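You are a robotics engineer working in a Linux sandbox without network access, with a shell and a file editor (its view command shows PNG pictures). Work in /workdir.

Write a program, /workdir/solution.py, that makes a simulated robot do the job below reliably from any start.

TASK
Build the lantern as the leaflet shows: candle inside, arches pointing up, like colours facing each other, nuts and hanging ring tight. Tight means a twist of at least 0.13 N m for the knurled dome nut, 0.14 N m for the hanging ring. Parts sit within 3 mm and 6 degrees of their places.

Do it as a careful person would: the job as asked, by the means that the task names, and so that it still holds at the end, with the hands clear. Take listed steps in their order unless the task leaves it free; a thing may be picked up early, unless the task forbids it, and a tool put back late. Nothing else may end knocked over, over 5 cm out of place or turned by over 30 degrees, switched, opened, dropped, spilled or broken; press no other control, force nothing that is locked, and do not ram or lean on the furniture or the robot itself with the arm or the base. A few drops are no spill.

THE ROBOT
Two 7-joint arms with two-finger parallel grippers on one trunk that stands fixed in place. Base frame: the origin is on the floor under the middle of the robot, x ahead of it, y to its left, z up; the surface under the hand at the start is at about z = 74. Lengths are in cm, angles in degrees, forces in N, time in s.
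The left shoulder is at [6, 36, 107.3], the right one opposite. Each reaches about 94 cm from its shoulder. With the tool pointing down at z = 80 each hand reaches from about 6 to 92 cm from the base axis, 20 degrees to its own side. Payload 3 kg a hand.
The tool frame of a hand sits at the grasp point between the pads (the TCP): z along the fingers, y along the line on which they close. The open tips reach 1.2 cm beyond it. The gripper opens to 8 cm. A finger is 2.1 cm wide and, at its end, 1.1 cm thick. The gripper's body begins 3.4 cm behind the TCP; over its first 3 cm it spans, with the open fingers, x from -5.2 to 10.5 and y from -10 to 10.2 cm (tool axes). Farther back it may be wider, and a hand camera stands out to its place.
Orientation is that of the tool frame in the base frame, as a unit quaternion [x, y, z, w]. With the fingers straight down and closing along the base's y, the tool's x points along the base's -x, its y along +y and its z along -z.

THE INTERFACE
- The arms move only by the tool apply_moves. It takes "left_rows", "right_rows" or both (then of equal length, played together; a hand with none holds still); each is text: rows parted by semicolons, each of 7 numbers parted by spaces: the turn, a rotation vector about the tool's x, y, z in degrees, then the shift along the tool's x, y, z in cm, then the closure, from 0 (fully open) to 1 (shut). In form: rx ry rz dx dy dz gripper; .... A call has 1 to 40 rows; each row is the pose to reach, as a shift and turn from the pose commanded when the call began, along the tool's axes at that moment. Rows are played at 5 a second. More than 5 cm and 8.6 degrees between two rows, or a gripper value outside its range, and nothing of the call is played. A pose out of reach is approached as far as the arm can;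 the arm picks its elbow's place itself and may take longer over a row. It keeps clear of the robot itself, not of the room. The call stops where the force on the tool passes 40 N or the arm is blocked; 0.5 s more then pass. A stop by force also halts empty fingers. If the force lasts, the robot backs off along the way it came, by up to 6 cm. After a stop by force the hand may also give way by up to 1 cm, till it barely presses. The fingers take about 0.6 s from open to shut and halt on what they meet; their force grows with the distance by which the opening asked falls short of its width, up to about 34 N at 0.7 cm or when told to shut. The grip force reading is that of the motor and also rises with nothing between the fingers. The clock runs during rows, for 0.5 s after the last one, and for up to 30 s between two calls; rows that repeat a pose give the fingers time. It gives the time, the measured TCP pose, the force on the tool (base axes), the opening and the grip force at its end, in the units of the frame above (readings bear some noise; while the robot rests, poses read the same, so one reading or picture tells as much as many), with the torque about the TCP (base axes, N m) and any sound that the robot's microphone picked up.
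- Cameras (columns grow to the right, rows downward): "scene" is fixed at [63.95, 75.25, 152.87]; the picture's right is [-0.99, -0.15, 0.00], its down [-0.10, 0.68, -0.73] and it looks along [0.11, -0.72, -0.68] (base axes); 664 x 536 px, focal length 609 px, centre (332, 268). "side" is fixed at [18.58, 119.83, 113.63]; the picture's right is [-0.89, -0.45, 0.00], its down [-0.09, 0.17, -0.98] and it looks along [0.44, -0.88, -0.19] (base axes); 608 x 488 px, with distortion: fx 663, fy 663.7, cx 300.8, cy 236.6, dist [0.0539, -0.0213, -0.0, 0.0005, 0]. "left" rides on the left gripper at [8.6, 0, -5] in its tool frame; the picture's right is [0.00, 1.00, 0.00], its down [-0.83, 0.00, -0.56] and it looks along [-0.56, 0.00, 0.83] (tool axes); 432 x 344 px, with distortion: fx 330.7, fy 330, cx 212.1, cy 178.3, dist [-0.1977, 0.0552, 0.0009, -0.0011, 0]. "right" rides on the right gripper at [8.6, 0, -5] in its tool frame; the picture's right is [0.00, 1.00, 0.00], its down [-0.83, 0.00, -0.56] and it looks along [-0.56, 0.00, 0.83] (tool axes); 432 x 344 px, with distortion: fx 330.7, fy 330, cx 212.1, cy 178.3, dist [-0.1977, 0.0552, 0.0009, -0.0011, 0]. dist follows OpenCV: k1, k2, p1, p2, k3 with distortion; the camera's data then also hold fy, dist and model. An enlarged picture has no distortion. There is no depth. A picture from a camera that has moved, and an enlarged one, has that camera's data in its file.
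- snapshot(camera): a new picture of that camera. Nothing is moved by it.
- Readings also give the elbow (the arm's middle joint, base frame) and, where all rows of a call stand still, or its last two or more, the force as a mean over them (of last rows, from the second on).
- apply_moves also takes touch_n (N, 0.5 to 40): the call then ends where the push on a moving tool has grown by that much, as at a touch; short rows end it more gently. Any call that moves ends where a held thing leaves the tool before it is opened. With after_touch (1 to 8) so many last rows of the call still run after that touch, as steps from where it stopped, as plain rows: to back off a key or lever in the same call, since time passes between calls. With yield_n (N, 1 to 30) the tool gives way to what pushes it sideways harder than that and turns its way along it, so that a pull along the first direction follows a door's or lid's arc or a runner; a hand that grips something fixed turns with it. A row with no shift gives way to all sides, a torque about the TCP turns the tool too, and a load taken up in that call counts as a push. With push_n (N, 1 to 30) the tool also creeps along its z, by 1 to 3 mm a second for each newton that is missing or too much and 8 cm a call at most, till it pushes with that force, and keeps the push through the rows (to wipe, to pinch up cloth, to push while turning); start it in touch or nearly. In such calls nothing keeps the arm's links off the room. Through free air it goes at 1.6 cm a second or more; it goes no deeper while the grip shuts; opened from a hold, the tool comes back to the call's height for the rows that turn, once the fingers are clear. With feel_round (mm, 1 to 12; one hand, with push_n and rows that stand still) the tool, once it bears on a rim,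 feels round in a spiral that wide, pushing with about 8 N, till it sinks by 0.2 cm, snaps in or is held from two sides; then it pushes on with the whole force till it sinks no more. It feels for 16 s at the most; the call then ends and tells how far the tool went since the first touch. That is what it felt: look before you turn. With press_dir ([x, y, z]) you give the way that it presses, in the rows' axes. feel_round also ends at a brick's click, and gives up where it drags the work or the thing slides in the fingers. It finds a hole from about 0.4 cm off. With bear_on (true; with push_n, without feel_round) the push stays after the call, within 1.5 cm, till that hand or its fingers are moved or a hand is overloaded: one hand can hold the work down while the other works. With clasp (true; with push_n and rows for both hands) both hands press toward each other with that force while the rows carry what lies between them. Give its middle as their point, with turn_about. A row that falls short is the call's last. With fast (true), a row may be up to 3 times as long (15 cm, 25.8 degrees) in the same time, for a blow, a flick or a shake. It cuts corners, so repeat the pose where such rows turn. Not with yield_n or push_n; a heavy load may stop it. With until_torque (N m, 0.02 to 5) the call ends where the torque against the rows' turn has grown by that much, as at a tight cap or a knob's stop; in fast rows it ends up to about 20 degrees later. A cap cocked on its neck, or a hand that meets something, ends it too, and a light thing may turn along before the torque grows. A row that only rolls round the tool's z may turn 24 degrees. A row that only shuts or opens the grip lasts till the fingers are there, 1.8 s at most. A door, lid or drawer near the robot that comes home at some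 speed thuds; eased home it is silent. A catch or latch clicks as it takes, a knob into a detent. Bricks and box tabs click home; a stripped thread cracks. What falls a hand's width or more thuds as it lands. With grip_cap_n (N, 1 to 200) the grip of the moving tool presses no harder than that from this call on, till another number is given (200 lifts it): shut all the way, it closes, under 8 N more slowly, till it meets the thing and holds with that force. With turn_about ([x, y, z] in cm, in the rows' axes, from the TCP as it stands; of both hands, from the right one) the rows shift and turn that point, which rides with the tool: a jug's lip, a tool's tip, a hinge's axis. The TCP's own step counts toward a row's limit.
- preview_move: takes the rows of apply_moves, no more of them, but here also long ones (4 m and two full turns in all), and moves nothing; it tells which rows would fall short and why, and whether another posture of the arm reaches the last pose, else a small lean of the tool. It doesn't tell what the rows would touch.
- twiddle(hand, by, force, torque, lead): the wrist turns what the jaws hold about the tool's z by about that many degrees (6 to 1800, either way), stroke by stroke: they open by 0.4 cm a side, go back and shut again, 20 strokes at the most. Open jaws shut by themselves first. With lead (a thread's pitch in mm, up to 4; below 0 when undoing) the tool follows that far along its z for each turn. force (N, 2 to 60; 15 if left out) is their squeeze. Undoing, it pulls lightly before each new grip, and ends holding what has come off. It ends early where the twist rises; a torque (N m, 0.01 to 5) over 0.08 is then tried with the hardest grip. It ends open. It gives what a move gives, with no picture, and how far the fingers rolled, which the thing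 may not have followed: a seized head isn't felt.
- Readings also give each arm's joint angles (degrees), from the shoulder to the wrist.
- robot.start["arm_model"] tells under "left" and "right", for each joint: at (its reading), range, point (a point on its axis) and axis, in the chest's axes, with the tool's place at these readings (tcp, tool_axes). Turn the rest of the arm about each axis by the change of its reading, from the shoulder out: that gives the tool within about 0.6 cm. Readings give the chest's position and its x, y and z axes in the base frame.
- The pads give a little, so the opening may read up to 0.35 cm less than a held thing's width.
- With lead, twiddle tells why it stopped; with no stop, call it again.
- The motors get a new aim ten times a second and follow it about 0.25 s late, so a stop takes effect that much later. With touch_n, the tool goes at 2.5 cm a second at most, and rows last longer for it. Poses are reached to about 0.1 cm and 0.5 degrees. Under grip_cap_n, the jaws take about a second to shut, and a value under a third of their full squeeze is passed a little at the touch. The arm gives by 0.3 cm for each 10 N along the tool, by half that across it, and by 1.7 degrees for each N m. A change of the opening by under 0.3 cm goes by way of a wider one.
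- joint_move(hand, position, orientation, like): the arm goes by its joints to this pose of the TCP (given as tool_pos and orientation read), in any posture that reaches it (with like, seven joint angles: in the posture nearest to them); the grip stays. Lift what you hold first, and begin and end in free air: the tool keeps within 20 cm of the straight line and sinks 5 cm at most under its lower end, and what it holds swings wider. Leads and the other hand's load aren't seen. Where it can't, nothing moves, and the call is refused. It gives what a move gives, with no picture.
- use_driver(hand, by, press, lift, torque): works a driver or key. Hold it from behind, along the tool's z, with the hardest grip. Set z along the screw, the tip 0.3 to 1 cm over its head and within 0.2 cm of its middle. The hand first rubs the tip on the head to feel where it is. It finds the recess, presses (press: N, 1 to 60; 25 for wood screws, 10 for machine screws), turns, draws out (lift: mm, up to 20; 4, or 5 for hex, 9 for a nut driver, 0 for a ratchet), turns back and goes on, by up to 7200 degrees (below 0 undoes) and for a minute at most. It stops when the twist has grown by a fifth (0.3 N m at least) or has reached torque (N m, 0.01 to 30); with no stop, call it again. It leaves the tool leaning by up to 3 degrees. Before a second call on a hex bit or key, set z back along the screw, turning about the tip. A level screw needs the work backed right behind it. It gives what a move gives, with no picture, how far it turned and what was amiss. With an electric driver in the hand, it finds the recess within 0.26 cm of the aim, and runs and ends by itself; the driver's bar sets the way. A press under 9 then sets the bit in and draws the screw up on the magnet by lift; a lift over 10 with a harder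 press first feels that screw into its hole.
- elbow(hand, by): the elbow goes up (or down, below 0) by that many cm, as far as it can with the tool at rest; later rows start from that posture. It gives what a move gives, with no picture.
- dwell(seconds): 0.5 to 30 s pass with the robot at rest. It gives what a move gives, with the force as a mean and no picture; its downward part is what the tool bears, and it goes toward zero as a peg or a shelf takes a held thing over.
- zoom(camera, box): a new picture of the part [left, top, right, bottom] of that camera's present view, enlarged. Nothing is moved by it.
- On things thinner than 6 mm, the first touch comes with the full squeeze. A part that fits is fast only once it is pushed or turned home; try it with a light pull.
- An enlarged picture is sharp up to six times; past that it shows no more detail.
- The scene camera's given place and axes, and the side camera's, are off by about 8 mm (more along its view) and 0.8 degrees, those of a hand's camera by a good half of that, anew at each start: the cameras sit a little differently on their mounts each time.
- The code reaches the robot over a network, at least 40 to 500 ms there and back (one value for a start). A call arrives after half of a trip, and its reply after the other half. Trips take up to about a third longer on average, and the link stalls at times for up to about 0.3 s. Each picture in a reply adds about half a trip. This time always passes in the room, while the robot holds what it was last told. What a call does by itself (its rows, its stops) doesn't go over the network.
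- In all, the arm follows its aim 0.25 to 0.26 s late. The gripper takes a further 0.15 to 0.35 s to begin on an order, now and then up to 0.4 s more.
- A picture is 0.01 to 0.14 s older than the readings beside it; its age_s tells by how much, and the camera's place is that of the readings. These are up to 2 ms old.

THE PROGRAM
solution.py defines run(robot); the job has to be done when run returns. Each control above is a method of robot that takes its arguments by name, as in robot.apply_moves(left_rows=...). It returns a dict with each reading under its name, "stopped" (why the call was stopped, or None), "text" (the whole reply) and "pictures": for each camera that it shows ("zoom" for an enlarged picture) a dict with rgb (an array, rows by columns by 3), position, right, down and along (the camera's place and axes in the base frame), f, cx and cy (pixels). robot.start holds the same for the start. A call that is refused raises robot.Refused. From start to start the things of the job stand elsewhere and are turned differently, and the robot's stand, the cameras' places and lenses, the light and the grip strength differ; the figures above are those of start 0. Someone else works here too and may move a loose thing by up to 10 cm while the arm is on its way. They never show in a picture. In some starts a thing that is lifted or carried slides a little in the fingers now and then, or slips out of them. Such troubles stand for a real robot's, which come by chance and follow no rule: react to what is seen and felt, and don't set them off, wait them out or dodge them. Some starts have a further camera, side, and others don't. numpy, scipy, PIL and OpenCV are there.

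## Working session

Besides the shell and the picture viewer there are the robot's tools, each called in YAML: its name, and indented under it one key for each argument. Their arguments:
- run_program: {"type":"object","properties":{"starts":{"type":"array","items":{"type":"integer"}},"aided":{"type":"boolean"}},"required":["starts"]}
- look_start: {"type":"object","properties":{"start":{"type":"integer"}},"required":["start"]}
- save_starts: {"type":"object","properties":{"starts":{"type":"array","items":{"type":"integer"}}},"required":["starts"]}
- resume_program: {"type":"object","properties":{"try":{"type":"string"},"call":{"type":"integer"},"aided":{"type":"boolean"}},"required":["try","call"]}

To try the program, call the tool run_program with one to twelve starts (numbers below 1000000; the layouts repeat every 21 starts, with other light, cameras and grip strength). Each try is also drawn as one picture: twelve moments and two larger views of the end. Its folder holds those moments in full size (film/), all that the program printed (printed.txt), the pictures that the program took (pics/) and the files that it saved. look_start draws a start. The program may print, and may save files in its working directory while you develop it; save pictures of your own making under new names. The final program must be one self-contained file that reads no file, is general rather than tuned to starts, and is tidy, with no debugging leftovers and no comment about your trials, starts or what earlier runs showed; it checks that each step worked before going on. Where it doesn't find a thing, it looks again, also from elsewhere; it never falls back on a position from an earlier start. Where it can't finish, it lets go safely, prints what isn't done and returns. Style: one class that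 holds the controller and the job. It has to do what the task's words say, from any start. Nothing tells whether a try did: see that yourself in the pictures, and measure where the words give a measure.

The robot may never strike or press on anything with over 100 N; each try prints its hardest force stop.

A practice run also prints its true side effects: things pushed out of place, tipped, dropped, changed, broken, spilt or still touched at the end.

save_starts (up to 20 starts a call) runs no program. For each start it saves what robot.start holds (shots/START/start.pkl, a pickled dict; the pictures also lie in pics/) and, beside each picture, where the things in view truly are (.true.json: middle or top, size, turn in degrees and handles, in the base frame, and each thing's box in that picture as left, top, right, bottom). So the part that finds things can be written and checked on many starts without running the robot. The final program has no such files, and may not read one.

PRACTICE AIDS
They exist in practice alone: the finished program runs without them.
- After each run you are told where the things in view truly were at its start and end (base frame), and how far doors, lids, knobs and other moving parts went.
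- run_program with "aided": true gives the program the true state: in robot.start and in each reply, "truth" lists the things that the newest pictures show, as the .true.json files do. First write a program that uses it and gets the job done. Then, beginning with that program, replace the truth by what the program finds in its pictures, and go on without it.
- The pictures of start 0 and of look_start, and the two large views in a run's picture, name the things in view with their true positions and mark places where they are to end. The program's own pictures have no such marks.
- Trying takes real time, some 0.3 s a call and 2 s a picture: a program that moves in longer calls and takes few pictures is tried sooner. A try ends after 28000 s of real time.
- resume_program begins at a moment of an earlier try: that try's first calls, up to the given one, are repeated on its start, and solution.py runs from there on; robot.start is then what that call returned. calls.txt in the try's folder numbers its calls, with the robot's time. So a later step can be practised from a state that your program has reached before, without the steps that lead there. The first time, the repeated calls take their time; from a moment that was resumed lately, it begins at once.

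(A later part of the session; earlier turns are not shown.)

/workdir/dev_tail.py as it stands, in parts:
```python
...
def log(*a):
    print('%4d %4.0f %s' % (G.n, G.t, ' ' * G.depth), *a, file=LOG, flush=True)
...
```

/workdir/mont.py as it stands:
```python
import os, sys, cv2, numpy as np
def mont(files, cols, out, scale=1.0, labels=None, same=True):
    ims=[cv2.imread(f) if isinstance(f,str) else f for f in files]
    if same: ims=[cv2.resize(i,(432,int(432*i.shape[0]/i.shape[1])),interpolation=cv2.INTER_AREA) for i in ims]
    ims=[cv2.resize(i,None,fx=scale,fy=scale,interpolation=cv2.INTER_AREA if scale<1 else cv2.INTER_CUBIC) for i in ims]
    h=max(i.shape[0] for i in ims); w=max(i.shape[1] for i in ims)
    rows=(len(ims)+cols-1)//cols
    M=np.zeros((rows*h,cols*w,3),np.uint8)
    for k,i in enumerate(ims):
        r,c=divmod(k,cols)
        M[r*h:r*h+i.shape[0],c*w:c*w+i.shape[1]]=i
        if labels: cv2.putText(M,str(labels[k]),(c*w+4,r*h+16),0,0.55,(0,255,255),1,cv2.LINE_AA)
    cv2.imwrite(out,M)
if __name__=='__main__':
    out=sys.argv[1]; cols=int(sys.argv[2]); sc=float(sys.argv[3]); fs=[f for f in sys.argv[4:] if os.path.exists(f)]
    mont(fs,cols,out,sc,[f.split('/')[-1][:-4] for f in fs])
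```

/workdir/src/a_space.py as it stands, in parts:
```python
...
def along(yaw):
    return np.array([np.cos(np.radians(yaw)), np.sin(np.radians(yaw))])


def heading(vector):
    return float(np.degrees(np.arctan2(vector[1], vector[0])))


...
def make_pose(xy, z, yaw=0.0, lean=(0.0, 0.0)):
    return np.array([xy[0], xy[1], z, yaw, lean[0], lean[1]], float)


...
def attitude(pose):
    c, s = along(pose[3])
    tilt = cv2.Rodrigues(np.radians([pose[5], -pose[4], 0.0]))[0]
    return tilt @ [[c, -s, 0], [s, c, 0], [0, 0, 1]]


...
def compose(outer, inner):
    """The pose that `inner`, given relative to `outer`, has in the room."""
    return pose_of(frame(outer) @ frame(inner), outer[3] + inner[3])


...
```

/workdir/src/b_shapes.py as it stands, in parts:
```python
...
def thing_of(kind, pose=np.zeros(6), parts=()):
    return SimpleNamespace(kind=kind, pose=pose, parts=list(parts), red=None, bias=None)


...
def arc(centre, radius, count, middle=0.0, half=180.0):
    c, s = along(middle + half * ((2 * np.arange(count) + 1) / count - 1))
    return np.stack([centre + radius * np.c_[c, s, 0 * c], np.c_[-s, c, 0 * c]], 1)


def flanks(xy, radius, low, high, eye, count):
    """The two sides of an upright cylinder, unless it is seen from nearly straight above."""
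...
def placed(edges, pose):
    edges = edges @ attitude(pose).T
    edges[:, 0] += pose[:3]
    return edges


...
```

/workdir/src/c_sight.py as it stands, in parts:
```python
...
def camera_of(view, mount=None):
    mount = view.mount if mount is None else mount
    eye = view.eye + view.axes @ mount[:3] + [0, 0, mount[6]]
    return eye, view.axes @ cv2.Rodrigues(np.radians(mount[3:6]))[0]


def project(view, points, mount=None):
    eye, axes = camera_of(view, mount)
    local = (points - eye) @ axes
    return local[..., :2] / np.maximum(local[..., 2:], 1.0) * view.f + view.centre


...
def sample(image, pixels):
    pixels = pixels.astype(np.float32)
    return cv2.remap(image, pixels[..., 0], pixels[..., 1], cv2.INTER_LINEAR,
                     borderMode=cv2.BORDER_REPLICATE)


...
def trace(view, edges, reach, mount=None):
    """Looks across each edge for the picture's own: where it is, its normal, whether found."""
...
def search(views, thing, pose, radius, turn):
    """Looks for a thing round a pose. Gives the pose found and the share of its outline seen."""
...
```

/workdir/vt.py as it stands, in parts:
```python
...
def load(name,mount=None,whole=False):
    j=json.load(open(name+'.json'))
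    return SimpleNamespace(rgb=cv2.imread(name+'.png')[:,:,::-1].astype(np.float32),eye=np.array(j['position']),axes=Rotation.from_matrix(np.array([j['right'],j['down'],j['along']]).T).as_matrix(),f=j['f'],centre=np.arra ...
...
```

View /workdir/start0/pics/000_scene.png

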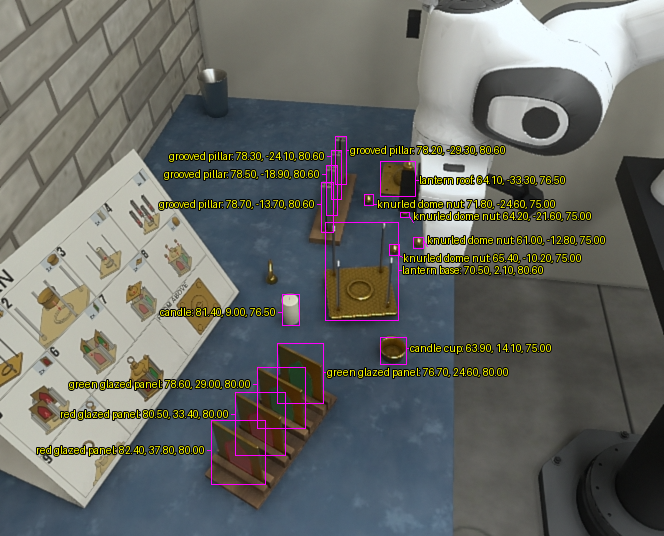

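```bash
cd /workdir; nproc; free -g | head -2; for d in runs/019_* runs/020_* runs/022_*; do echo $d $(stat -c %y $d/solution.py $d/calls.txt $d/film.png 2>/dev/null| cut -c12-19) $(ls $d/pics | wc -l) $(wc -l < $d/calls.txt); done; ls runs/022_start3/pics | sed 's/^[0-9]*_//' | sort | uniq -c; grep -n -B3 -A3 "slipped" runs/022_*/log.txt | cut -c1-230 | sed 's/runs.022_//' | head -70
```

```text
2
               total        used        free      shared  buff/cache   available
Mem:               3           0           3           0           0           3
runs/019_start10 11:14:38 00:00:00 00:00:00 36 31
runs/019_start11 11:14:14 00:00:00 00:00:00 36 31
runs/019_start12 11:15:01 00:00:00 00:00:00 36 31
runs/019_start13 11:14:15 00:00:00 00:00:00 36 31
runs/019_start14 11:15:02 00:00:00 00:00:00 36 31
runs/019_start15 11:14:36 00:00:00 00:00:00 36 31
runs/019_start4 11:14:14 00:00:00 00:00:00 36 31
runs/019_start5 11:14:38 00:00:00 00:00:00 36 31
runs/019_start6 11:15:05 00:00:00 00:00:00 36 31
runs/019_start7 11:14:38 00:00:00 00:00:00 36 31
runs/019_start8 11:15:03 00:00:00 00:00:00 36 31
runs/019_start9 11:14:15 00:00:00 00:00:00 36 31
runs/020_start16 11:16:50 00:00:00 00:00:00 36 31
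runs/020_start17 11:16:53 00:00:00 00:00:00 36 31
runs/020_start18 11:16:52 00:00:00 00:00:00 36 31
runs/020_start19 11:16:51 00:00:00 00:00:00 36 31
runs/020_start20 11:17:19 00:00:00 00:00:00 36 31
runs/022_start10 12:26:13 00:00:00 00:00:00 252 603
runs/022_start13 12:26:14 00:00:00 00:00:00 298 695
runs/022_start3 12:26:13 00:00:00 00:00:00 290 684
runs/022_start8 12:26:14 00:00:00 00:00:00 192 425
      1 left.json
      1 left.png
      1 right.json
      1 right.png
      1 scene.json
      1 scene.png
      1 side.json
      1 side.png
    141 zoom.json
    141 zoom.png
start10/log.txt-209- 516  909      gripped [ 71.5   33.52  84.45 -28.6   -0.19   0.17] w 0.21 30.2
start10/log.txt-210- 517  909     ~ held panel [ 0.1   0.06 -9.5  -0.    1.32 -0.15] moved [ 0.04  0.06  0.15  0.    1.07 -0.15] seen 0.90 true d=[-0.09 -0.05] z=74.8 dyaw=-0 tilt=0
start10/log.txt-211- 519  914       . l [62.6   2.21 98.61] F [0.1, 0.7, 0.3] T 0.0 w 0.0 {} heard: thud, thud stopped in row 10 (left hand): the held thing left the tool; the commanded pose is now the measured one
start10/log.txt:212: 519  914       !! travel the panel slipped out of the fingers
start10/log.txt-213- 519  914  look_round l 3
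start10/log.txt-214- 526  932    missing [] base [68.6 -1.4 90. ] roof[ 69.  -33.4] nut[ 63.  -18.2] nut[ 69.  -19.8] nut[ 59.  -21.8] nut[ 57.2 -13.8] ring[79.2 16. ]
start10/log.txt-215- 526  932  fit_panel r True
--
start13/log.txt-91- 281  464    put_down l [71.  18.  74.  72.3  0.   0. ]
start13/log.txt-92- 283  465      ~ held ring [-0.12 -0.01 -3.39  0.    2.25  0.54] moved [ 0.02  0.01 -0.01  0.    0.96 -0.09] seen 0.78 
start13/log.txt-93- 285  468      . l [70.96 17.96 89.32] F [0.5, -1.2, 0.4] T -0.02 w 0.0 {'touch_n': 4} heard: thud stopped in row 3 (left hand): the held thing left the tool; the commanded pose is now the measured one
start13/log.txt:94: 285  468      !! hover the ring slipped out of the fingers
start13/log.txt-95- 286  469  look_round l 0
start13/log.txt-96- 293  486    missing [] base [65.8   1.8  11.05] roof[ 67.8 -30.2] nut[ 72.2 -17.6] nut[ 76.4 -10.2] nut[ 64.8 -10.8] nut[ 60. -14.] ring[69.4 23.2]
start13/log.txt-97- 293  486  make_handy r
--
start3/log.txt-79- 255  443      gripped [80.65 -8.36 75.47 14.98  7.11  2.21] w 1.72 22.6
start3/log.txt-80- 256  443     ~ held nut [ -0.09   0.09  -1.17 -14.98   6.89  -0.08] moved [ 0.1   0.09  0.29  0.   14.34 -0.08] seen 0.86 true d=[ 0.02 -0.14] z=74.0 dyaw=-115 tilt=1
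start3/log.txt-81- 257  445      . r [80.5  -8.44 90.51] F [0.1, 0.9, 0.3] T -0.02 w 0.0 {} heard: thud
start3/log.txt:82: 257  445      !! rise the nut slipped out of the fingers
start3/log.txt-83- 257  445  look_round r 0
start3/log.txt-84- 264  464    missing [] base [ 67.     0.6  -12.66] roof[ 62.6 -32.6] nut[ 75. -12.] nut[ 68.6 -20.8] nut[82.2  2.8] nut[ 57.  -16.2] ring[65. 18.]
start3/log.txt-85- 264  464  make_handy l
--
start3/log.txt-97- 291  518  make_handy l
start3/log.txt-98- 291  518   relocate l nut [ 66.6    0.6   74.   -16.34   0.     0.  ]
start3/log.txt-99- 294  527        . l [61.84 22.67 90.65] F [-0.3, 0.4, 0.4] T 0.0 w 0.0 {} heard: thud stopped in row 13 (left hand): the held thing left the tool; the commanded pose is now the measured one
start3/log.txt:100: 294  527        !! travel the nut slipped out of the fingers
start3/log.txt-101- 294  527  look_round l -3
start3/log.txt-102- 301  545    missing [] base [ 67.     0.6  -12.66] roof[ 62.6 -32.6] nut[ 75. -12.] nut[ 68.8 -20.8] nut[62.2 23.2] nut[ 57.2 -16.2] ring[65.  17.8]
start3/log.txt-103- 301  545  make_handy r
--
start3/log.txt-219- 542  960      gripped [81.35 29.66 84.52  5.73  0.11  0.01] w 0.26 21.7
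start3/log.txt-220- 543  960     ~ held panel [ 0.04  0.03 -9.62  0.   -2.31  0.21] moved [ 0.05  0.03  0.1   0.   -2.19  0.21] seen 0.81 true d=[0.89 0.  ] z=74.8 dyaw=0 tilt=0
start3/log.txt-221- 544  962      . l [81.32 29.7  98.6 ] F [-0.1, -0.7, -0.1] T 0.0 w 0.0 {} stopped in row 5 (left hand): the held thing left the tool; the commanded pose is now the measured one
start3/log.txt:222: 544  962      !! rise the panel slipped out of the fingers
start3/log.txt-223- 544  962  look_round l 3
start3/log.txt-224- 552  982    missing ['base'] base [ 66.6    0.6  -12.66] roof[ 62.6 -32.6] nut[ 68.6 -20.8] nut[ 57.  -16.2] nut[59.4 17.8] nut[ 75.  -12.2] ring[64.8 18. ]
start3/log.txt-225- 552  982  fit_panel r True
```

```bash
cd /workdir; cat vt.py | head -30; python3 - <<'E'
import cv2,numpy as np
from mont import mont
import glob
fs=['runs/022_start3/pics/%s_zoom.png'%n for n in ('305','308')]+['runs/022_start13/pics/%s_zoom.png'%n for n in ('385','653')]
print([ (f,cv2.imread(f).shape if cv2.imread(f) is not None else None) for f in fs])
print(sorted(glob.glob('runs/022_start3/pics/5[4-9]*png')), sorted(glob.glob('runs/022_start10/pics/5[1-4]*png')))
E
ls -t runs/022_start3/film | head -20
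```

```text
import json,glob,sys,pickle,time
exec(''.join(open(f).read() for f in sorted(glob.glob('src/*.py'))))
np.set_printoptions(precision=2,suppress=True,linewidth=170)
def load(name,mount=None,whole=False):
    j=json.load(open(name+'.json'))
    return SimpleNamespace(rgb=cv2.imread(name+'.png')[:,:,::-1].astype(np.float32),eye=np.array(j['position']),axes=Rotation.from_matrix(np.array([j['right'],j['down'],j['along']]).T).as_matrix(),f=j['f'],centre=np.array([j['cx'],j['cy']]),mount=np.array(j.get('mount',np.zeros(7))) if mount is None else mount,j=j,fields={},whole=whole)
def truth(n):
    seen={}
    for f in glob.glob('shots/%d/pics/*.true.json'%n):
        j=json.load(open(f)); j=j if isinstance(j,list) else j.get('things',j)
        for t in j: seen[(t['name'],tuple(t['centre']))]=t
    return list(seen.values())
def draw(view,things,sc=1.0):
    im=cv2.resize(view.rgb[:,:,::-1].astype(np.uint8),None,fx=sc,fy=sc,interpolation=cv2.INTER_CUBIC)
    for t in things:
        for p in (project(view,placed(seen_outline(view,t,t.pose),t.pose)[:,0])+.5)*sc-.5:
            if abs(p).max()<1e4: cv2.circle(im,(int(round(p[0])),int(round(p[1]))),1 if sc>1.2 else 0,(255,0,255),-1)
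    return im
[('runs/022_start3/pics/305_zoom.png', (343, 432, 3)), ('runs/022_start3/pics/308_zoom.png', (343, 432, 3)), ('runs/022_start13/pics/385_zoom.png', (343, 432, 3)), ('runs/022_start13/pics/653_zoom.png', (343, 432, 3))]
['runs/022_start3/pics/541_zoom.png', 'runs/022_start3/pics/544_zoom.png', 'runs/022_start3/pics/546_zoom.png', 'runs/022_start3/pics/549_zoom.png', 'runs/022_start3/pics/559_zoom.png', 'runs/022_start3/pics/561_zoom.png', 'runs/022_start3/pics/564_zoom.png', 'runs/022_start3/pics/566_zoom.png', 'runs/022_start3/pics/569_zoom.png', 'runs/022_start3/pics/575_zoom.png', 'runs/022_start3/pics/579_zoom.png', 'runs/022_start3/pics/581_zoom.png', 'runs/022_start3/pics/595_zoom.png'] ['runs/022_start10/pics/515_zoom.png', 'runs/022_start10/pics/518_zoom.png', 'runs/022_start10/pics/520_zoom.png', 'runs/022_start10/pics/522_zoom.png', 'runs/022_start10/pics/537_zoom.png', 'runs/022_start10/pics/539_zoom.png', 'runs/022_start10/pics/542_zoom.png', 'runs/022_start10/pics/544_zoom.png', 'runs/022_start10/pics/546_zoom.png']
00_0s.png
01_42s.png
02_91s.png
03_136s.png
04_194s.png
05_275s.png
06_430s.png
07_598s.png
08_780s.png
09_916s.png
10_1074s.png
11_1232s.png
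```

```bash
cd /workdir; ls runs/022_start3/pics | grep png | tr '\n' ' ' | sed 's/_zoom.png//g'; echo; python3 mont.py v/m.png 3 1.0 runs/022_start3/pics/{305,308,564,566}_zoom.png runs/022_start13/pics/385_zoom.png runs/022_start10/pics/537_zoom.png
```

```text
000_left.png 000_right.png 000_scene.png 000_side.png 005 008 010 013 015 021 023 026 028 031 035 038 056 060 072 074 097 100 104 106 122 125 128 130 142 145 147 149 166 169 178 180 197 200 202 204 216 218 221 223 234 237 246 248 264 267 276 278 294 297 303 305 308 323 326 332 334 337 343 347 350 362 365 379 381 397 400 402 404 410 412 415 429 431 433 436 444 447 449 451 466 468 470 472 482 485 488 490 501 503 505 520 522 524 526 541 544 546 549 559 561 564 566 569 575 579 581 595 600 605 609 611 627 630 632 634 645 647 649 664 666 668 670 672 674 677 682 687 689 692 697 701 703 719 722 724 726 731 733 735 737 
```

View /workdir/v/m.png

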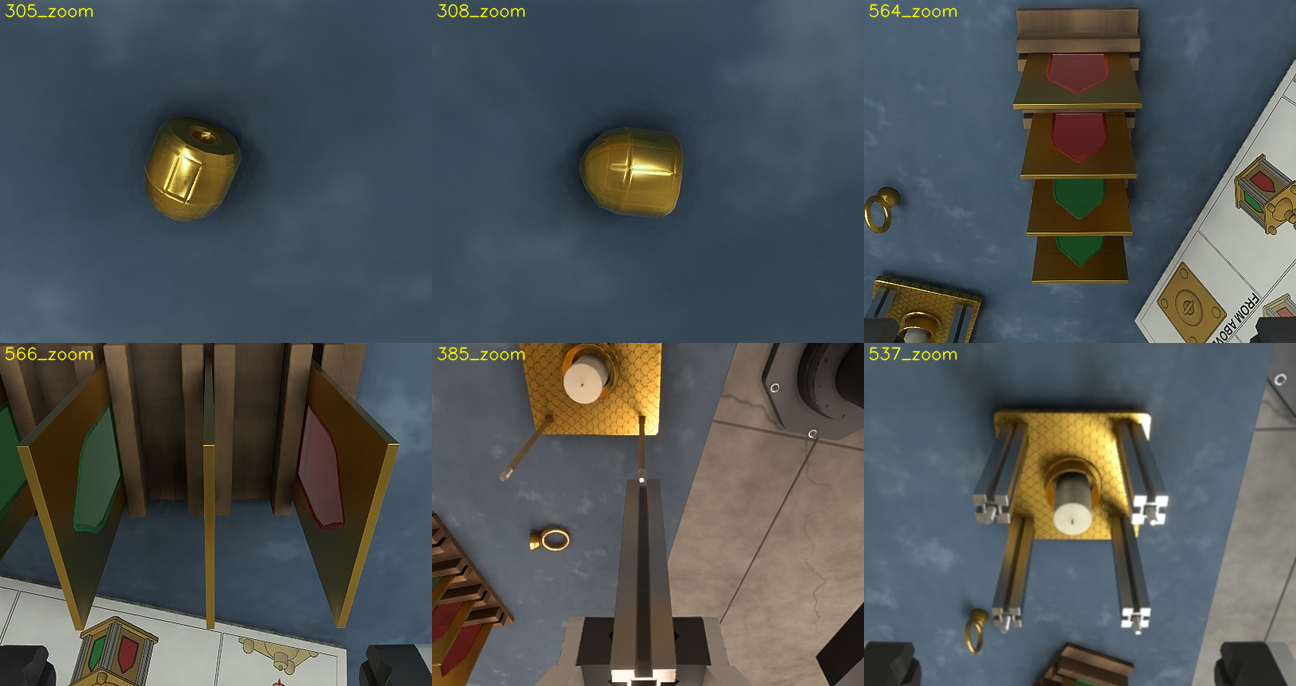

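```bash
cd /workdir; cat > d2.py <<'E'
from dims import *
def drum(radius, low, high, eye, count, top_radius=None):
    near=heading(eye); 
    return [arc([0,0,z],radius,count,near,180 if seen else 75) for z,seen in ((low,eye[2]<low),(high,eye[2]>high))]
def dome(centre,radius,eye,count,low):
    way=eye-centre; d=norm(way); way=way/d; u=np.cross(way,[0,0,1.]); u/=norm(u); v=np.cross(u,way)
    c,s=along(np.linspace(-10,190,count)); r=radius*np.sqrt(1-(radius/d)**2)
    p=centre+way*radius**2/d+r*(c[:,None]*u+s[:,None]*v); t=-s[:,None]*u+c[:,None]*v
    return np.stack([p,t],1)
def nut(x,e):
    return [flanks(np.zeros(2),x['r'],.15,1.0,e,8),arc([0,0,x['b']],x['rb'],14,heading(e),60),dome(np.array([0,0,x['c']]),x['rd'],e,20,0)[3:-3],arc([0,0,x['h']],x['r'],14,heading(e),70)]
import sys
def vs(run,names,h):
    d='runs/%s/'%run; M=pickle.load(open(d+'state01.pkl','rb'))[1]['mount']
    return [load(d+'pics/%s_zoom'%n,M[h],True) for n in names]
def fit6(views,model,x0,free,reaches=(14,10,6,4,3,2)):
    x=dict(x0)
    def E(x,v):
        pose=np.array([x[k] for k in ('x','y','z','yaw','lx','ly')]); return placed(np.vstack(model(x,attitude(pose).T@(camera_of(v)[0]-pose[:3]))),pose)
    for r in reaches:
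        M=[trace(v,E(x,v),r) for v in views]
        def res(p):
            y=dict(x,**dict(zip(free,p))); return np.concatenate([((project(v,E(y,v)[:,0])-m[0])*m[1]).sum(1)[m[2]] for v,m in zip(views,M)])
        s=least_squares(res,[x[k] for k in free],loss='cauchy',f_scale=max(.6,r/4)); x.update(zip(free,s.x))
    print({k:round(float(x[k]),3) for k in free},'inl %.2f'%((abs(s.fun)<1.3).sum()/sum(len(m[2]) for m in M)))
    ims=[]
    for v in views:
        im=cv2.resize(v.rgb[:,:,::-1].astype(np.uint8),None,fx=2,fy=2,interpolation=cv2.INTER_CUBIC); P=(project(v,E(x,v)[:,0])+.5)*2-.5
        for p in P: cv2.circle(im,(int(round(p[0])),int(round(p[1]))),1,(255,0,255),-1)
        c=np.clip(P.mean(0).astype(int),160,np.array(im.shape[1::-1])-160); ims.append(im[c[1]-160:c[1]+160,c[0]-160:c[0]+160])
    return x,ims
if __name__=='__main__':
    import re
    L=open('runs/022_start3/log.txt').read(); print(*[l[:150] for l in L.split('\n') if '~ nut' in l],sep='\n')
    ims=[]
    for names,h,xy in ((('246','248'),'right',None),(('276','278'),'right',None)):
        V=vs('022_start3',names,h)
        e,a=camera_of(V[0]); ray=a@np.r_[(np.array([216,171.5])-V[0].centre)/V[0].f,1]; p=e+ray*(75-e[2])/ray[2]
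        p0,_=search(V,thing_of('nut'),make_pose(p,74),1.5,0); print(p0)
        x,im=fit6(V,nut,dict(x=p0[0],y=p0[1],z=74,yaw=0,lx=0,ly=0,r=.89,b=.03,rb=.88,c=1.15,rd=.85,h=1.2),['x','y','r','rb','c','rd','h'],(6,5,4,3,2)); ims+=im
    cv2.imwrite('v/m.png',np.hstack(ims))
E
python3 d2.py
```

```text
 241  422      ~ nut [80.64 -8.36 73.98  0.  ] moved [0.04 0.04 0.  ] seen 0.57 true d=[ 0.06 -0.04] z=74.0 dyaw=-115 tilt=0
 268  480      ~ nut [82.13  2.81 74.18  0.  ] moved [-0.07  0.01  0.  ] seen 0.55 true d=[-0.13 -0.01] z=73.6 dyaw=149 tilt=86
 307  568      ~ nut [62.03 23.3  74.28  0.  ] moved [-0.17  0.1   0.  ] seen 0.58 true d=[-0.03 -0.1 ] z=73.6 dyaw=140 tilt=86
[64.3  18.25 74.    0.    0.    0.  ]
{'x': 64.332, 'y': 18.323, 'r': 0.936, 'rb': 0.862, 'c': 0.385, 'rd': 1.153, 'h': 1.266} inl 0.42
[80.65 -8.36 73.97  0.    0.    0.  ]
{'x': 80.645, 'y': -8.369, 'r': 0.869, 'rb': 0.79, 'c': 0.955, 'rd': 0.893, 'h': 1.081} inl 0.72
```

```bash
cd /workdir; cat > d3.py <<'E'
from d2 import *
ims=[]
V=vs('022_start3',('276','278'),'right')
x,im=fit6(V,nut,dict(x=80.65,y=-8.36,z=74,yaw=0,lx=0,ly=0,r=.88,b=.03,rb=.82,c=1.1,rd=.88,h=1.15),['x','y','r','rb','c','rd','h'],(5,4,3,2)); ims+=im
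def nut2(x,e):
    return [flanks(np.zeros(2),x['r'],.15,1.0,e,8),arc([0,0,x['b']],x['rb'],14,heading(e),60),dome(np.array([0,0,x['c']]),x['rd'],e,20,0)[2:-2]]
for names,h,c in ((('305','308'),'right',(82.1,2.8)),(('332','334'),'left',(62,23.25)),(('334','337'),'left',(62,23.25)),(('343','347'),'left',(62,23.25))):
    V=vs('022_start3',names,h)
    if V[0].j.get('camera',h)!=h or V[0].f<600 or V[1].f<600: print('skip',names,V[0].f,V[1].f); continue
    best=[]
    for a in range(0,360,15):
        pose=make_pose(np.array(c)+along(a)*1.0,74.88,0,90*along(a))
        x=dict(r=.88,b=.03,rb=.84,c=1.1,rd=.88)
        s=0
        for v in V:
            Ed=placed(np.vstack(nut2(x,attitude(pose).T@(camera_of(v)[0]-pose[:3]))),pose); px,n,f=trace(v,Ed,8); s+=(f&(abs(((px-project(v,Ed[:,0]))*n).sum(1))<5)).sum()
        best.append((s,pose))
    pose=max(best,key=lambda b:b[0])[1]
    x,im=fit6(V,nut2,dict(x,**dict(zip(('x','y','z','yaw','lx','ly'),pose))),['x','y','z','lx','ly','r','rb','c','rd'],(9,7,5,4,3,2)); ims+=im
cv2.imwrite('v/m.png',np.hstack(ims[:4]))
E
python3 d3.py
```

```text
{'x': 80.652, 'y': -8.368, 'r': 0.863, 'rb': 0.79, 'c': 0.945, 'rd': 0.896, 'h': 1.067} inl 0.74
{'x': 82.532, 'y': 3.869, 'z': 75.196, 'lx': 42.754, 'ly': 103.949, 'r': 0.753, 'rb': 0.442, 'c': 1.886, 'rd': 0.623} inl 0.62
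skip ('332', '334') 282.4 1201.7
skip ('334', '337') 1201.7 282.4
skip ('343', '347') 282.4 1165.7
```

View /workdir/v/m.png

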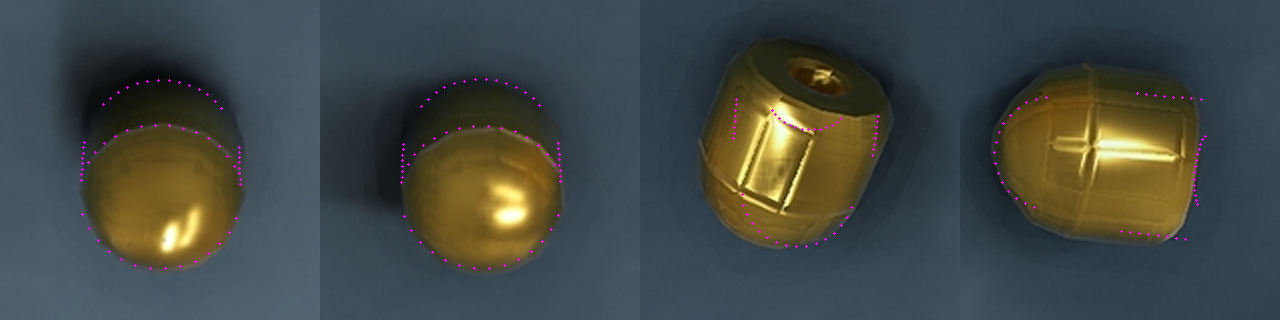

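```bash
cd /workdir; sed -n 84,100p runs/022_start3/log.txt | cut -c1-170; cat runs/022_start3/pics/305_zoom.json
```

```text
 264  464    missing [] base [ 67.     0.6  -12.66] roof[ 62.6 -32.6] nut[ 75. -12.] nut[ 68.6 -20.8] nut[82.2  2.8] nut[ 57.  -16.2] ring[65. 18.]
 264  464  make_handy l
 264  464   relocate l nut [ 67.     0.6   74.   -12.66   0.     0.  ]
 268  480      ~ nut [82.13  2.81 74.18  0.  ] moved [-0.07  0.01  0.  ] seen 0.55 true d=[-0.13 -0.01] z=73.6 dyaw=149 tilt=86
 268  480     grip l nut [ 82.13   2.81  75.64 -30.    12.12  -7.  ]
 282  501      gripped [ 82.08   2.82  75.52 -29.89  12.21  -6.83] w 1.95 21.9
 283  501     ~ held nut [  1.27  -0.13  -2.51  29.89 -19.88  -4.07] moved [ 1.58 -0.13 -1.02  0.   -5.9  -4.07] seen 0.50 true d=[-1.61  1.  ] z=73.7 dyaw=150 tilt=86
 284  503    put_down l [ 71.   -16.    74.   -76.45   0.     0.  ]
 286  506      ~ held nut [  1.43  -0.21  -2.74  29.89 -32.19  -5.99] moved [  0.16  -0.09  -0.24   0.   -12.3   -1.92] seen 0.50 true d=[-1.32  1.61] z=88.5 dyaw=151 til
 288  512      . l [ 70.51 -15.68  80.94] F [1.4, -0.2, 0.5] T -0.1 w 1.95 {'touch_n': 4} TOUCH row 8
 288  512      !! hover the nut met something on its way down
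 289  513  look_round l 3
 291  518    missing ['pillar board', 'nut', 'nut', 'ring'] base [ 66.6    0.6  -16.34] roof[83.8 23. ] nut[64.8 17.8] nut[ 75.  -11.8]
 291  518  make_handy l
 291  518   relocate l nut [ 66.6    0.6   74.   -16.34   0.     0.  ]
 294  527        . l [61.84 22.67 90.65] F [-0.3, 0.4, 0.4] T 0.0 w 0.0 {} heard: thud stopped in row 13 (left hand): the held thing left the tool; the commanded pose is 
 294  527        !! travel the nut slipped out of the fingers
{"position": [84.87, 16.35, 94.65], "right": [0.9332, -0.344, 0.1045], "down": [-0.3407, -0.7535, 0.5622], "along": [-0.1147, -0.5602, -0.8203], "f": 1164.5, "cx": 199.9, "cy": 176.2, "age_s": 0.051}
```

```bash
cd /workdir; sed -i "s/(('305','308'),'right',(82.1,2.8)),(('332','334'),'left',(62,23.25)),(('334','337'),'left',(62,23.25)),(('343','347'),'left',(62,23.25))/(('305','308'),'left',(82.1,2.8)),(('347','350'),'left',(62,23.25))/; s/ims\[:4\]/ims[2:6]/" d3.py; python3 d3.py
```

```text
{'x': 80.652, 'y': -8.368, 'r': 0.863, 'rb': 0.79, 'c': 0.945, 'rd': 0.896, 'h': 1.067} inl 0.74
{'x': 82.737, 'y': 3.518, 'z': 74.854, 'lx': 55.816, 'ly': 62.469, 'r': 0.873, 'rb': 0.801, 'c': 1.115, 'rd': 0.83} inl 0.88
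{'x': 61.151, 'y': 23.684, 'z': 74.926, 'lx': -77.418, 'ly': 39.023, 'r': 0.857, 'rb': 0.828, 'c': 0.894, 'rd': 1.006} inl 0.52
```

```bash
cd /workdir; grep -h "~ mount" runs/02[12]_*/log.txt | cut -c1-120; python3 - <<'E'
import pickle,glob,numpy as np
from scipy.spatial.transform import Rotation as R
np.set_printoptions(precision=3,suppress=True,linewidth=200)
o=[]
for f in sorted(glob.glob('shots/*/start.pkl')):
    s=pickle.load(open(f,'rb'))
    for h in ('left','right'):
        p=s['pictures'][h]; M=R.from_quat(s[h+'_orientation']).as_matrix()
        o.append(np.r_[(np.array(p['position'])-s[h+'_tool_pos'])@M, np.array(p['along'])@M, np.array(p['right'])@M,p['f'],p['cx'],p['cy'],*p['rgb'].shape[:2]])
o=np.array(o); print(len(o),o.mean(0),o.std(0),o.min(0),o.max(0),sep='\n')
E
python3 fing.py | tail -12
```

```text
  12   23    ~ mount [ 0.05 -0.11  1.06  0.09  0.19 -0.33  0.13] seen 0.95
  24   49    ~ mount [-0.1  -0.32 -0.28  0.27  0.42 -0.21  0.21] seen 0.93
  12   24    ~ mount [ 0.14  0.02  0.43 -0.23  0.32  0.14  0.06] seen 0.93
  24   51    ~ mount [ 0.1   0.01 -1.16  0.1  -0.03  0.27 -0.  ] seen 0.91
  12   24    ~ mount [ 0.2   0.3  -0.14 -0.01 -0.22  0.37  0.15] seen 0.94
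  24   51    ~ mount [ 0.27 -0.01 -0.41  0.04  0.   -0.06  0.12] seen 0.90
  12   23    ~ mount [ 0.06 -0.11  1.06  0.09  0.17 -0.32  0.14] seen 0.95
  24   49    ~ mount [-0.07 -0.34 -0.31  0.22  0.37 -0.15  0.17] seen 0.94
  12   24    ~ mount [ 0.09  0.03  0.37 -0.25  0.4   0.02  0.01] seen 0.93
  24   50    ~ mount [ 0.12 -0.03 -1.13  0.02 -0.08  0.37 -0.01] seen 0.92
  12   25    ~ mount [-0.36 -0.29  0.82  0.28 -0.1  -0.36  0.19] seen 0.91
  24   53    ~ mount [-0.49  0.14 -1.54  0.28  0.38 -0.31  0.17] seen 0.93
46
[  8.595  -0.     -4.949  -0.562  -0.      0.827   0.      1.      0.    330.7   212.1   178.3   344.    432.   ]
[0.083 0.019 0.126 0.001 0.001 0.001 0.001 0.    0.001 0.    0.    0.    0.    0.   ]
[  8.21   -0.04   -5.06   -0.564  -0.002   0.826  -0.002   1.     -0.001 330.7   212.1   178.3   344.    432.   ]
[  8.66    0.05   -4.47   -0.561   0.001   0.828   0.002   1.      0.002 330.7   212.1   178.3   344.    432.   ]
8 [0.927, 0.938, 1.012, -0.503] 0.14 0.93
5 [0.927, 0.938, 1.013, -0.498] 0.13 0.94
3 [0.927, 0.938, 1.016, -0.492] 0.12 0.95
2 [0.927, 0.938, 1.02, -0.485] 0.11 0.96
[[-0.02 -0.18 -0.04]
 [-0.08 -0.2  -0.05]
 [ 0.05 -0.06 -0.15]
 [ 0.02 -0.14 -0.11]
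 [ 0.01 -0.05 -0.2 ]
 [-0.01 -0.13  0.37]
 [-0.03 -0.05 -0.23]
 [-0.04 -0.16 -0.13]]
```

```bash
cd /workdir; python3 - <<'E'
import pickle,glob,numpy as np
from scipy.spatial.transform import Rotation as R
np.set_printoptions(precision=2,suppress=True,linewidth=200)
for f in sorted(glob.glob('shots/*/start.pkl')):
    s=pickle.load(open(f,'rb'))
    for h in ('left','right'):
        p=s['pictures'][h]; M=R.from_quat(s[h+'_orientation']).as_matrix()
        d=(np.array(p['position'])-s[h+'_tool_pos'])@M-[8.6,0,-5]
        if abs(d).max()>.09: print(f,h,d,s[h+'_tool_pos'])
E
python3 - <<'E'
import pickle,json,glob,numpy as np
for f in sorted(glob.glob('/workdir/runs/022_start3/pics/000_*.json')): print(f[-14:],open(f).read()[:330])
E
head -5 runs/022_start3/calls.txt | cut -c1-200
```

```text
shots/0/start.pkl right [0.03 0.   0.09] [61.49, -27.97, 103.91]
shots/11/start.pkl right [0.01 0.01 0.1 ] [55.22, -28.94, 108.85]
shots/18/start.pkl right [-0.24  0.01  0.44] [55.83, -24.44, 105.61]
shots/19/start.pkl left [-0.39 -0.03  0.53] [48.4, 23.55, 109.14]
shots/19/start.pkl right [0.06 0.01 0.09] [46.78, -24.19, 99.76]
shots/2/start.pkl right [-0.01 -0.03  0.09] [54.76, -20.54, 106.78]
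shots/21/start.pkl right [ 0.01 -0.03  0.12] [48.53, -20.82, 100.13]
shots/6/start.pkl right [-0.05 -0.01  0.16] [48.92, -25.58, 108.42]
shots/8/start.pkl right [-0.25  0.03  0.45] [59.61, -31.09, 103.57]
shots/9/start.pkl left [-0.1   0.    0.16] [61.93, 25.75, 103.92]
/000_left.json {"position": [39.18, 70.42, 106.12], "right": [0.0007, 1.0, -0.0011], "down": [0.8271, 0.0, 0.5621], "along": [0.5621, -0.0014, -0.8271], "f": 330.7, "cx": 212.1, "cy": 178.3, "fy": 330.0, "dist": [-0.1977, 0.0552, 0.0009, -0.0011, 0], "model": "radial", "age_s": 0.034}
000_right.json {"position": [38.88, -27.2, 103.63], "right": [0.0008, 1.0, -0.0016], "down": [0.827, 0.0003, 0.5621], "along": [0.5621, -0.0018, -0.827], "f": 330.7, "cx": 212.1, "cy": 178.3, "fy": 330.0, "dist": [-0.1977, 0.0552, 0.0009, -0.0011, 0], "model": "radial", "age_s": 0.047}
000_scene.json {"position": [29.24, 78.21, 164.91], "right": [-0.8166, -0.5773, 0.0], "down": [-0.3666, 0.5186, -0.7724], "along": [0.4459, -0.6307, -0.6351], "f": 736.3, "cx": 332.0, "cy": 268.0, "age_s": 0.026}
/000_side.json {"position": [38.83, 15.1, 191.74], "right": [-0.311, -0.9504, 0.0], "down": [-0.9165, 0.2999, -0.2646], "along": [0.2515, -0.0823, -0.9643], "f": 585.4, "cx": 300.8, "cy": 236.6, "fy": 586.1, "dist": [0.0539, -0.0213, -0.0, 0.0005, 0], "model": "radial", "age_s": 0.038}
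1 2.0 s apply_moves
2 6.7 s apply_moves
3 8.5 s apply_moves
4 8.6 s zoom
5 12.5 s apply_moves
```

```bash
cd /workdir; grep -n "~ panel \|holder\|rack" runs/022_start3/log.txt | head -14 | cut -c1-150; cat > d4.py <<'E'
from d2 import *
d='runs/022_start3/'; st=pickle.load(open(d+'state09.pkl','rb'))[1]
h=st['holder']['panel']; print(h.pose,[(p.pose,p.red) for p in h.parts])
ims=[]
for n in ('564','520'):
    v=vs('022_start3',(n,),'left')[0]
    for p in h.parts[::-1][:2]:
        pose=compose(h.pose,p.pose); X,Z=np.meshgrid(np.arange(-4,4,.025),np.arange(11,-.5,-.025))
        e=attitude(pose).T@(v.eye-pose[:3]); P=np.stack([X,0*X+.15*np.sign(e[1]),Z],-1)@attitude(pose).T+pose[:3]
        im=sample(v.rgb,project(v,P))[:,:,::-1].astype(np.uint8).copy()
        for k in range(-3,4): im[::4,160+40*k]=(255,255,255)
        for k in range(0,11): im[440-40*k,::4]=(255,255,255)
        ims.append(im)
cv2.imwrite('v/m.png',np.hstack(ims))
E
python3 d4.py
```

```text
121: 335  614     holder [None, None, None, None]
144: 387  698     holder [None, None, None]
163: 422  756     holder [None, None]
186: 474  836     holder [None]
200: 513  899     ~ panel rack [82.6  27.32 74.    6.38] moved [0.4  0.32 0.67] seen 0.86 
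201: 513  899     ~ panel [83.41 20.14 74.8   6.08] moved [ 0.01 -0.03 -0.3 ] seen 1.00 true d=[-0.01  0.06] z=74.8 dyaw=-0 tilt=0
202: 513  899     ~ panel [82.87 24.9  74.8   6.  ] moved [ 0.01 -0.04 -0.39] seen 1.00 true d=[-0.07  0.1 ] z=74.8 dyaw=0 tilt=0
203: 513  899     ~ panel [82.33 29.69 74.8   6.23] moved [-0.   -0.02 -0.15] seen 1.00 true d=[-0.03  0.01] z=74.8 dyaw=-0 tilt=0
204: 513  899     ~ panel [81.79 34.48 74.8   6.4 ] moved [-0.01  0.01  0.01] seen 1.00 true d=[0.01 0.02] z=74.8 dyaw=-0 tilt=0
205: 513  899     holder [np.False_, np.False_, np.True_, np.True_]
206: 515  904      ~ panel [80.55 29.57 74.8   6.42] moved [-1.77 -0.12  0.19] seen 0.68 true d=[1.75 0.13] z=74.8 dyaw=-0 tilt=0
211: 527  940     ~ panel rack [82.59 27.28 74.    6.34] moved [-0.01 -0.12  0.63] seen 0.87 
212: 527  940     ~ panel [83.4  20.09 74.8   6.27] moved [ 0.01 -0.04 -0.08] seen 1.00 true d=[0.   0.11] z=74.8 dyaw=-0 tilt=0
213: 527  940     ~ panel [82.85 24.87 74.8   6.01] moved [-0.   -0.03 -0.33] seen 1.00 true d=[-0.05  0.13] z=74.8 dyaw=-0 tilt=0
[82.62 27.3  74.    6.31  0.    0.  ] [(array([ 0.  , -7.24,  0.8 , -0.23, -0.  , -0.  ]), np.False_), (array([ 0.  , -2.41,  0.8 , -0.33, -0.  , -0.  ]), np.False_), (array([-0.02,  7.21,  0.8 ,  0.13, -0.  , -0.  ]), np.True_)]
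```

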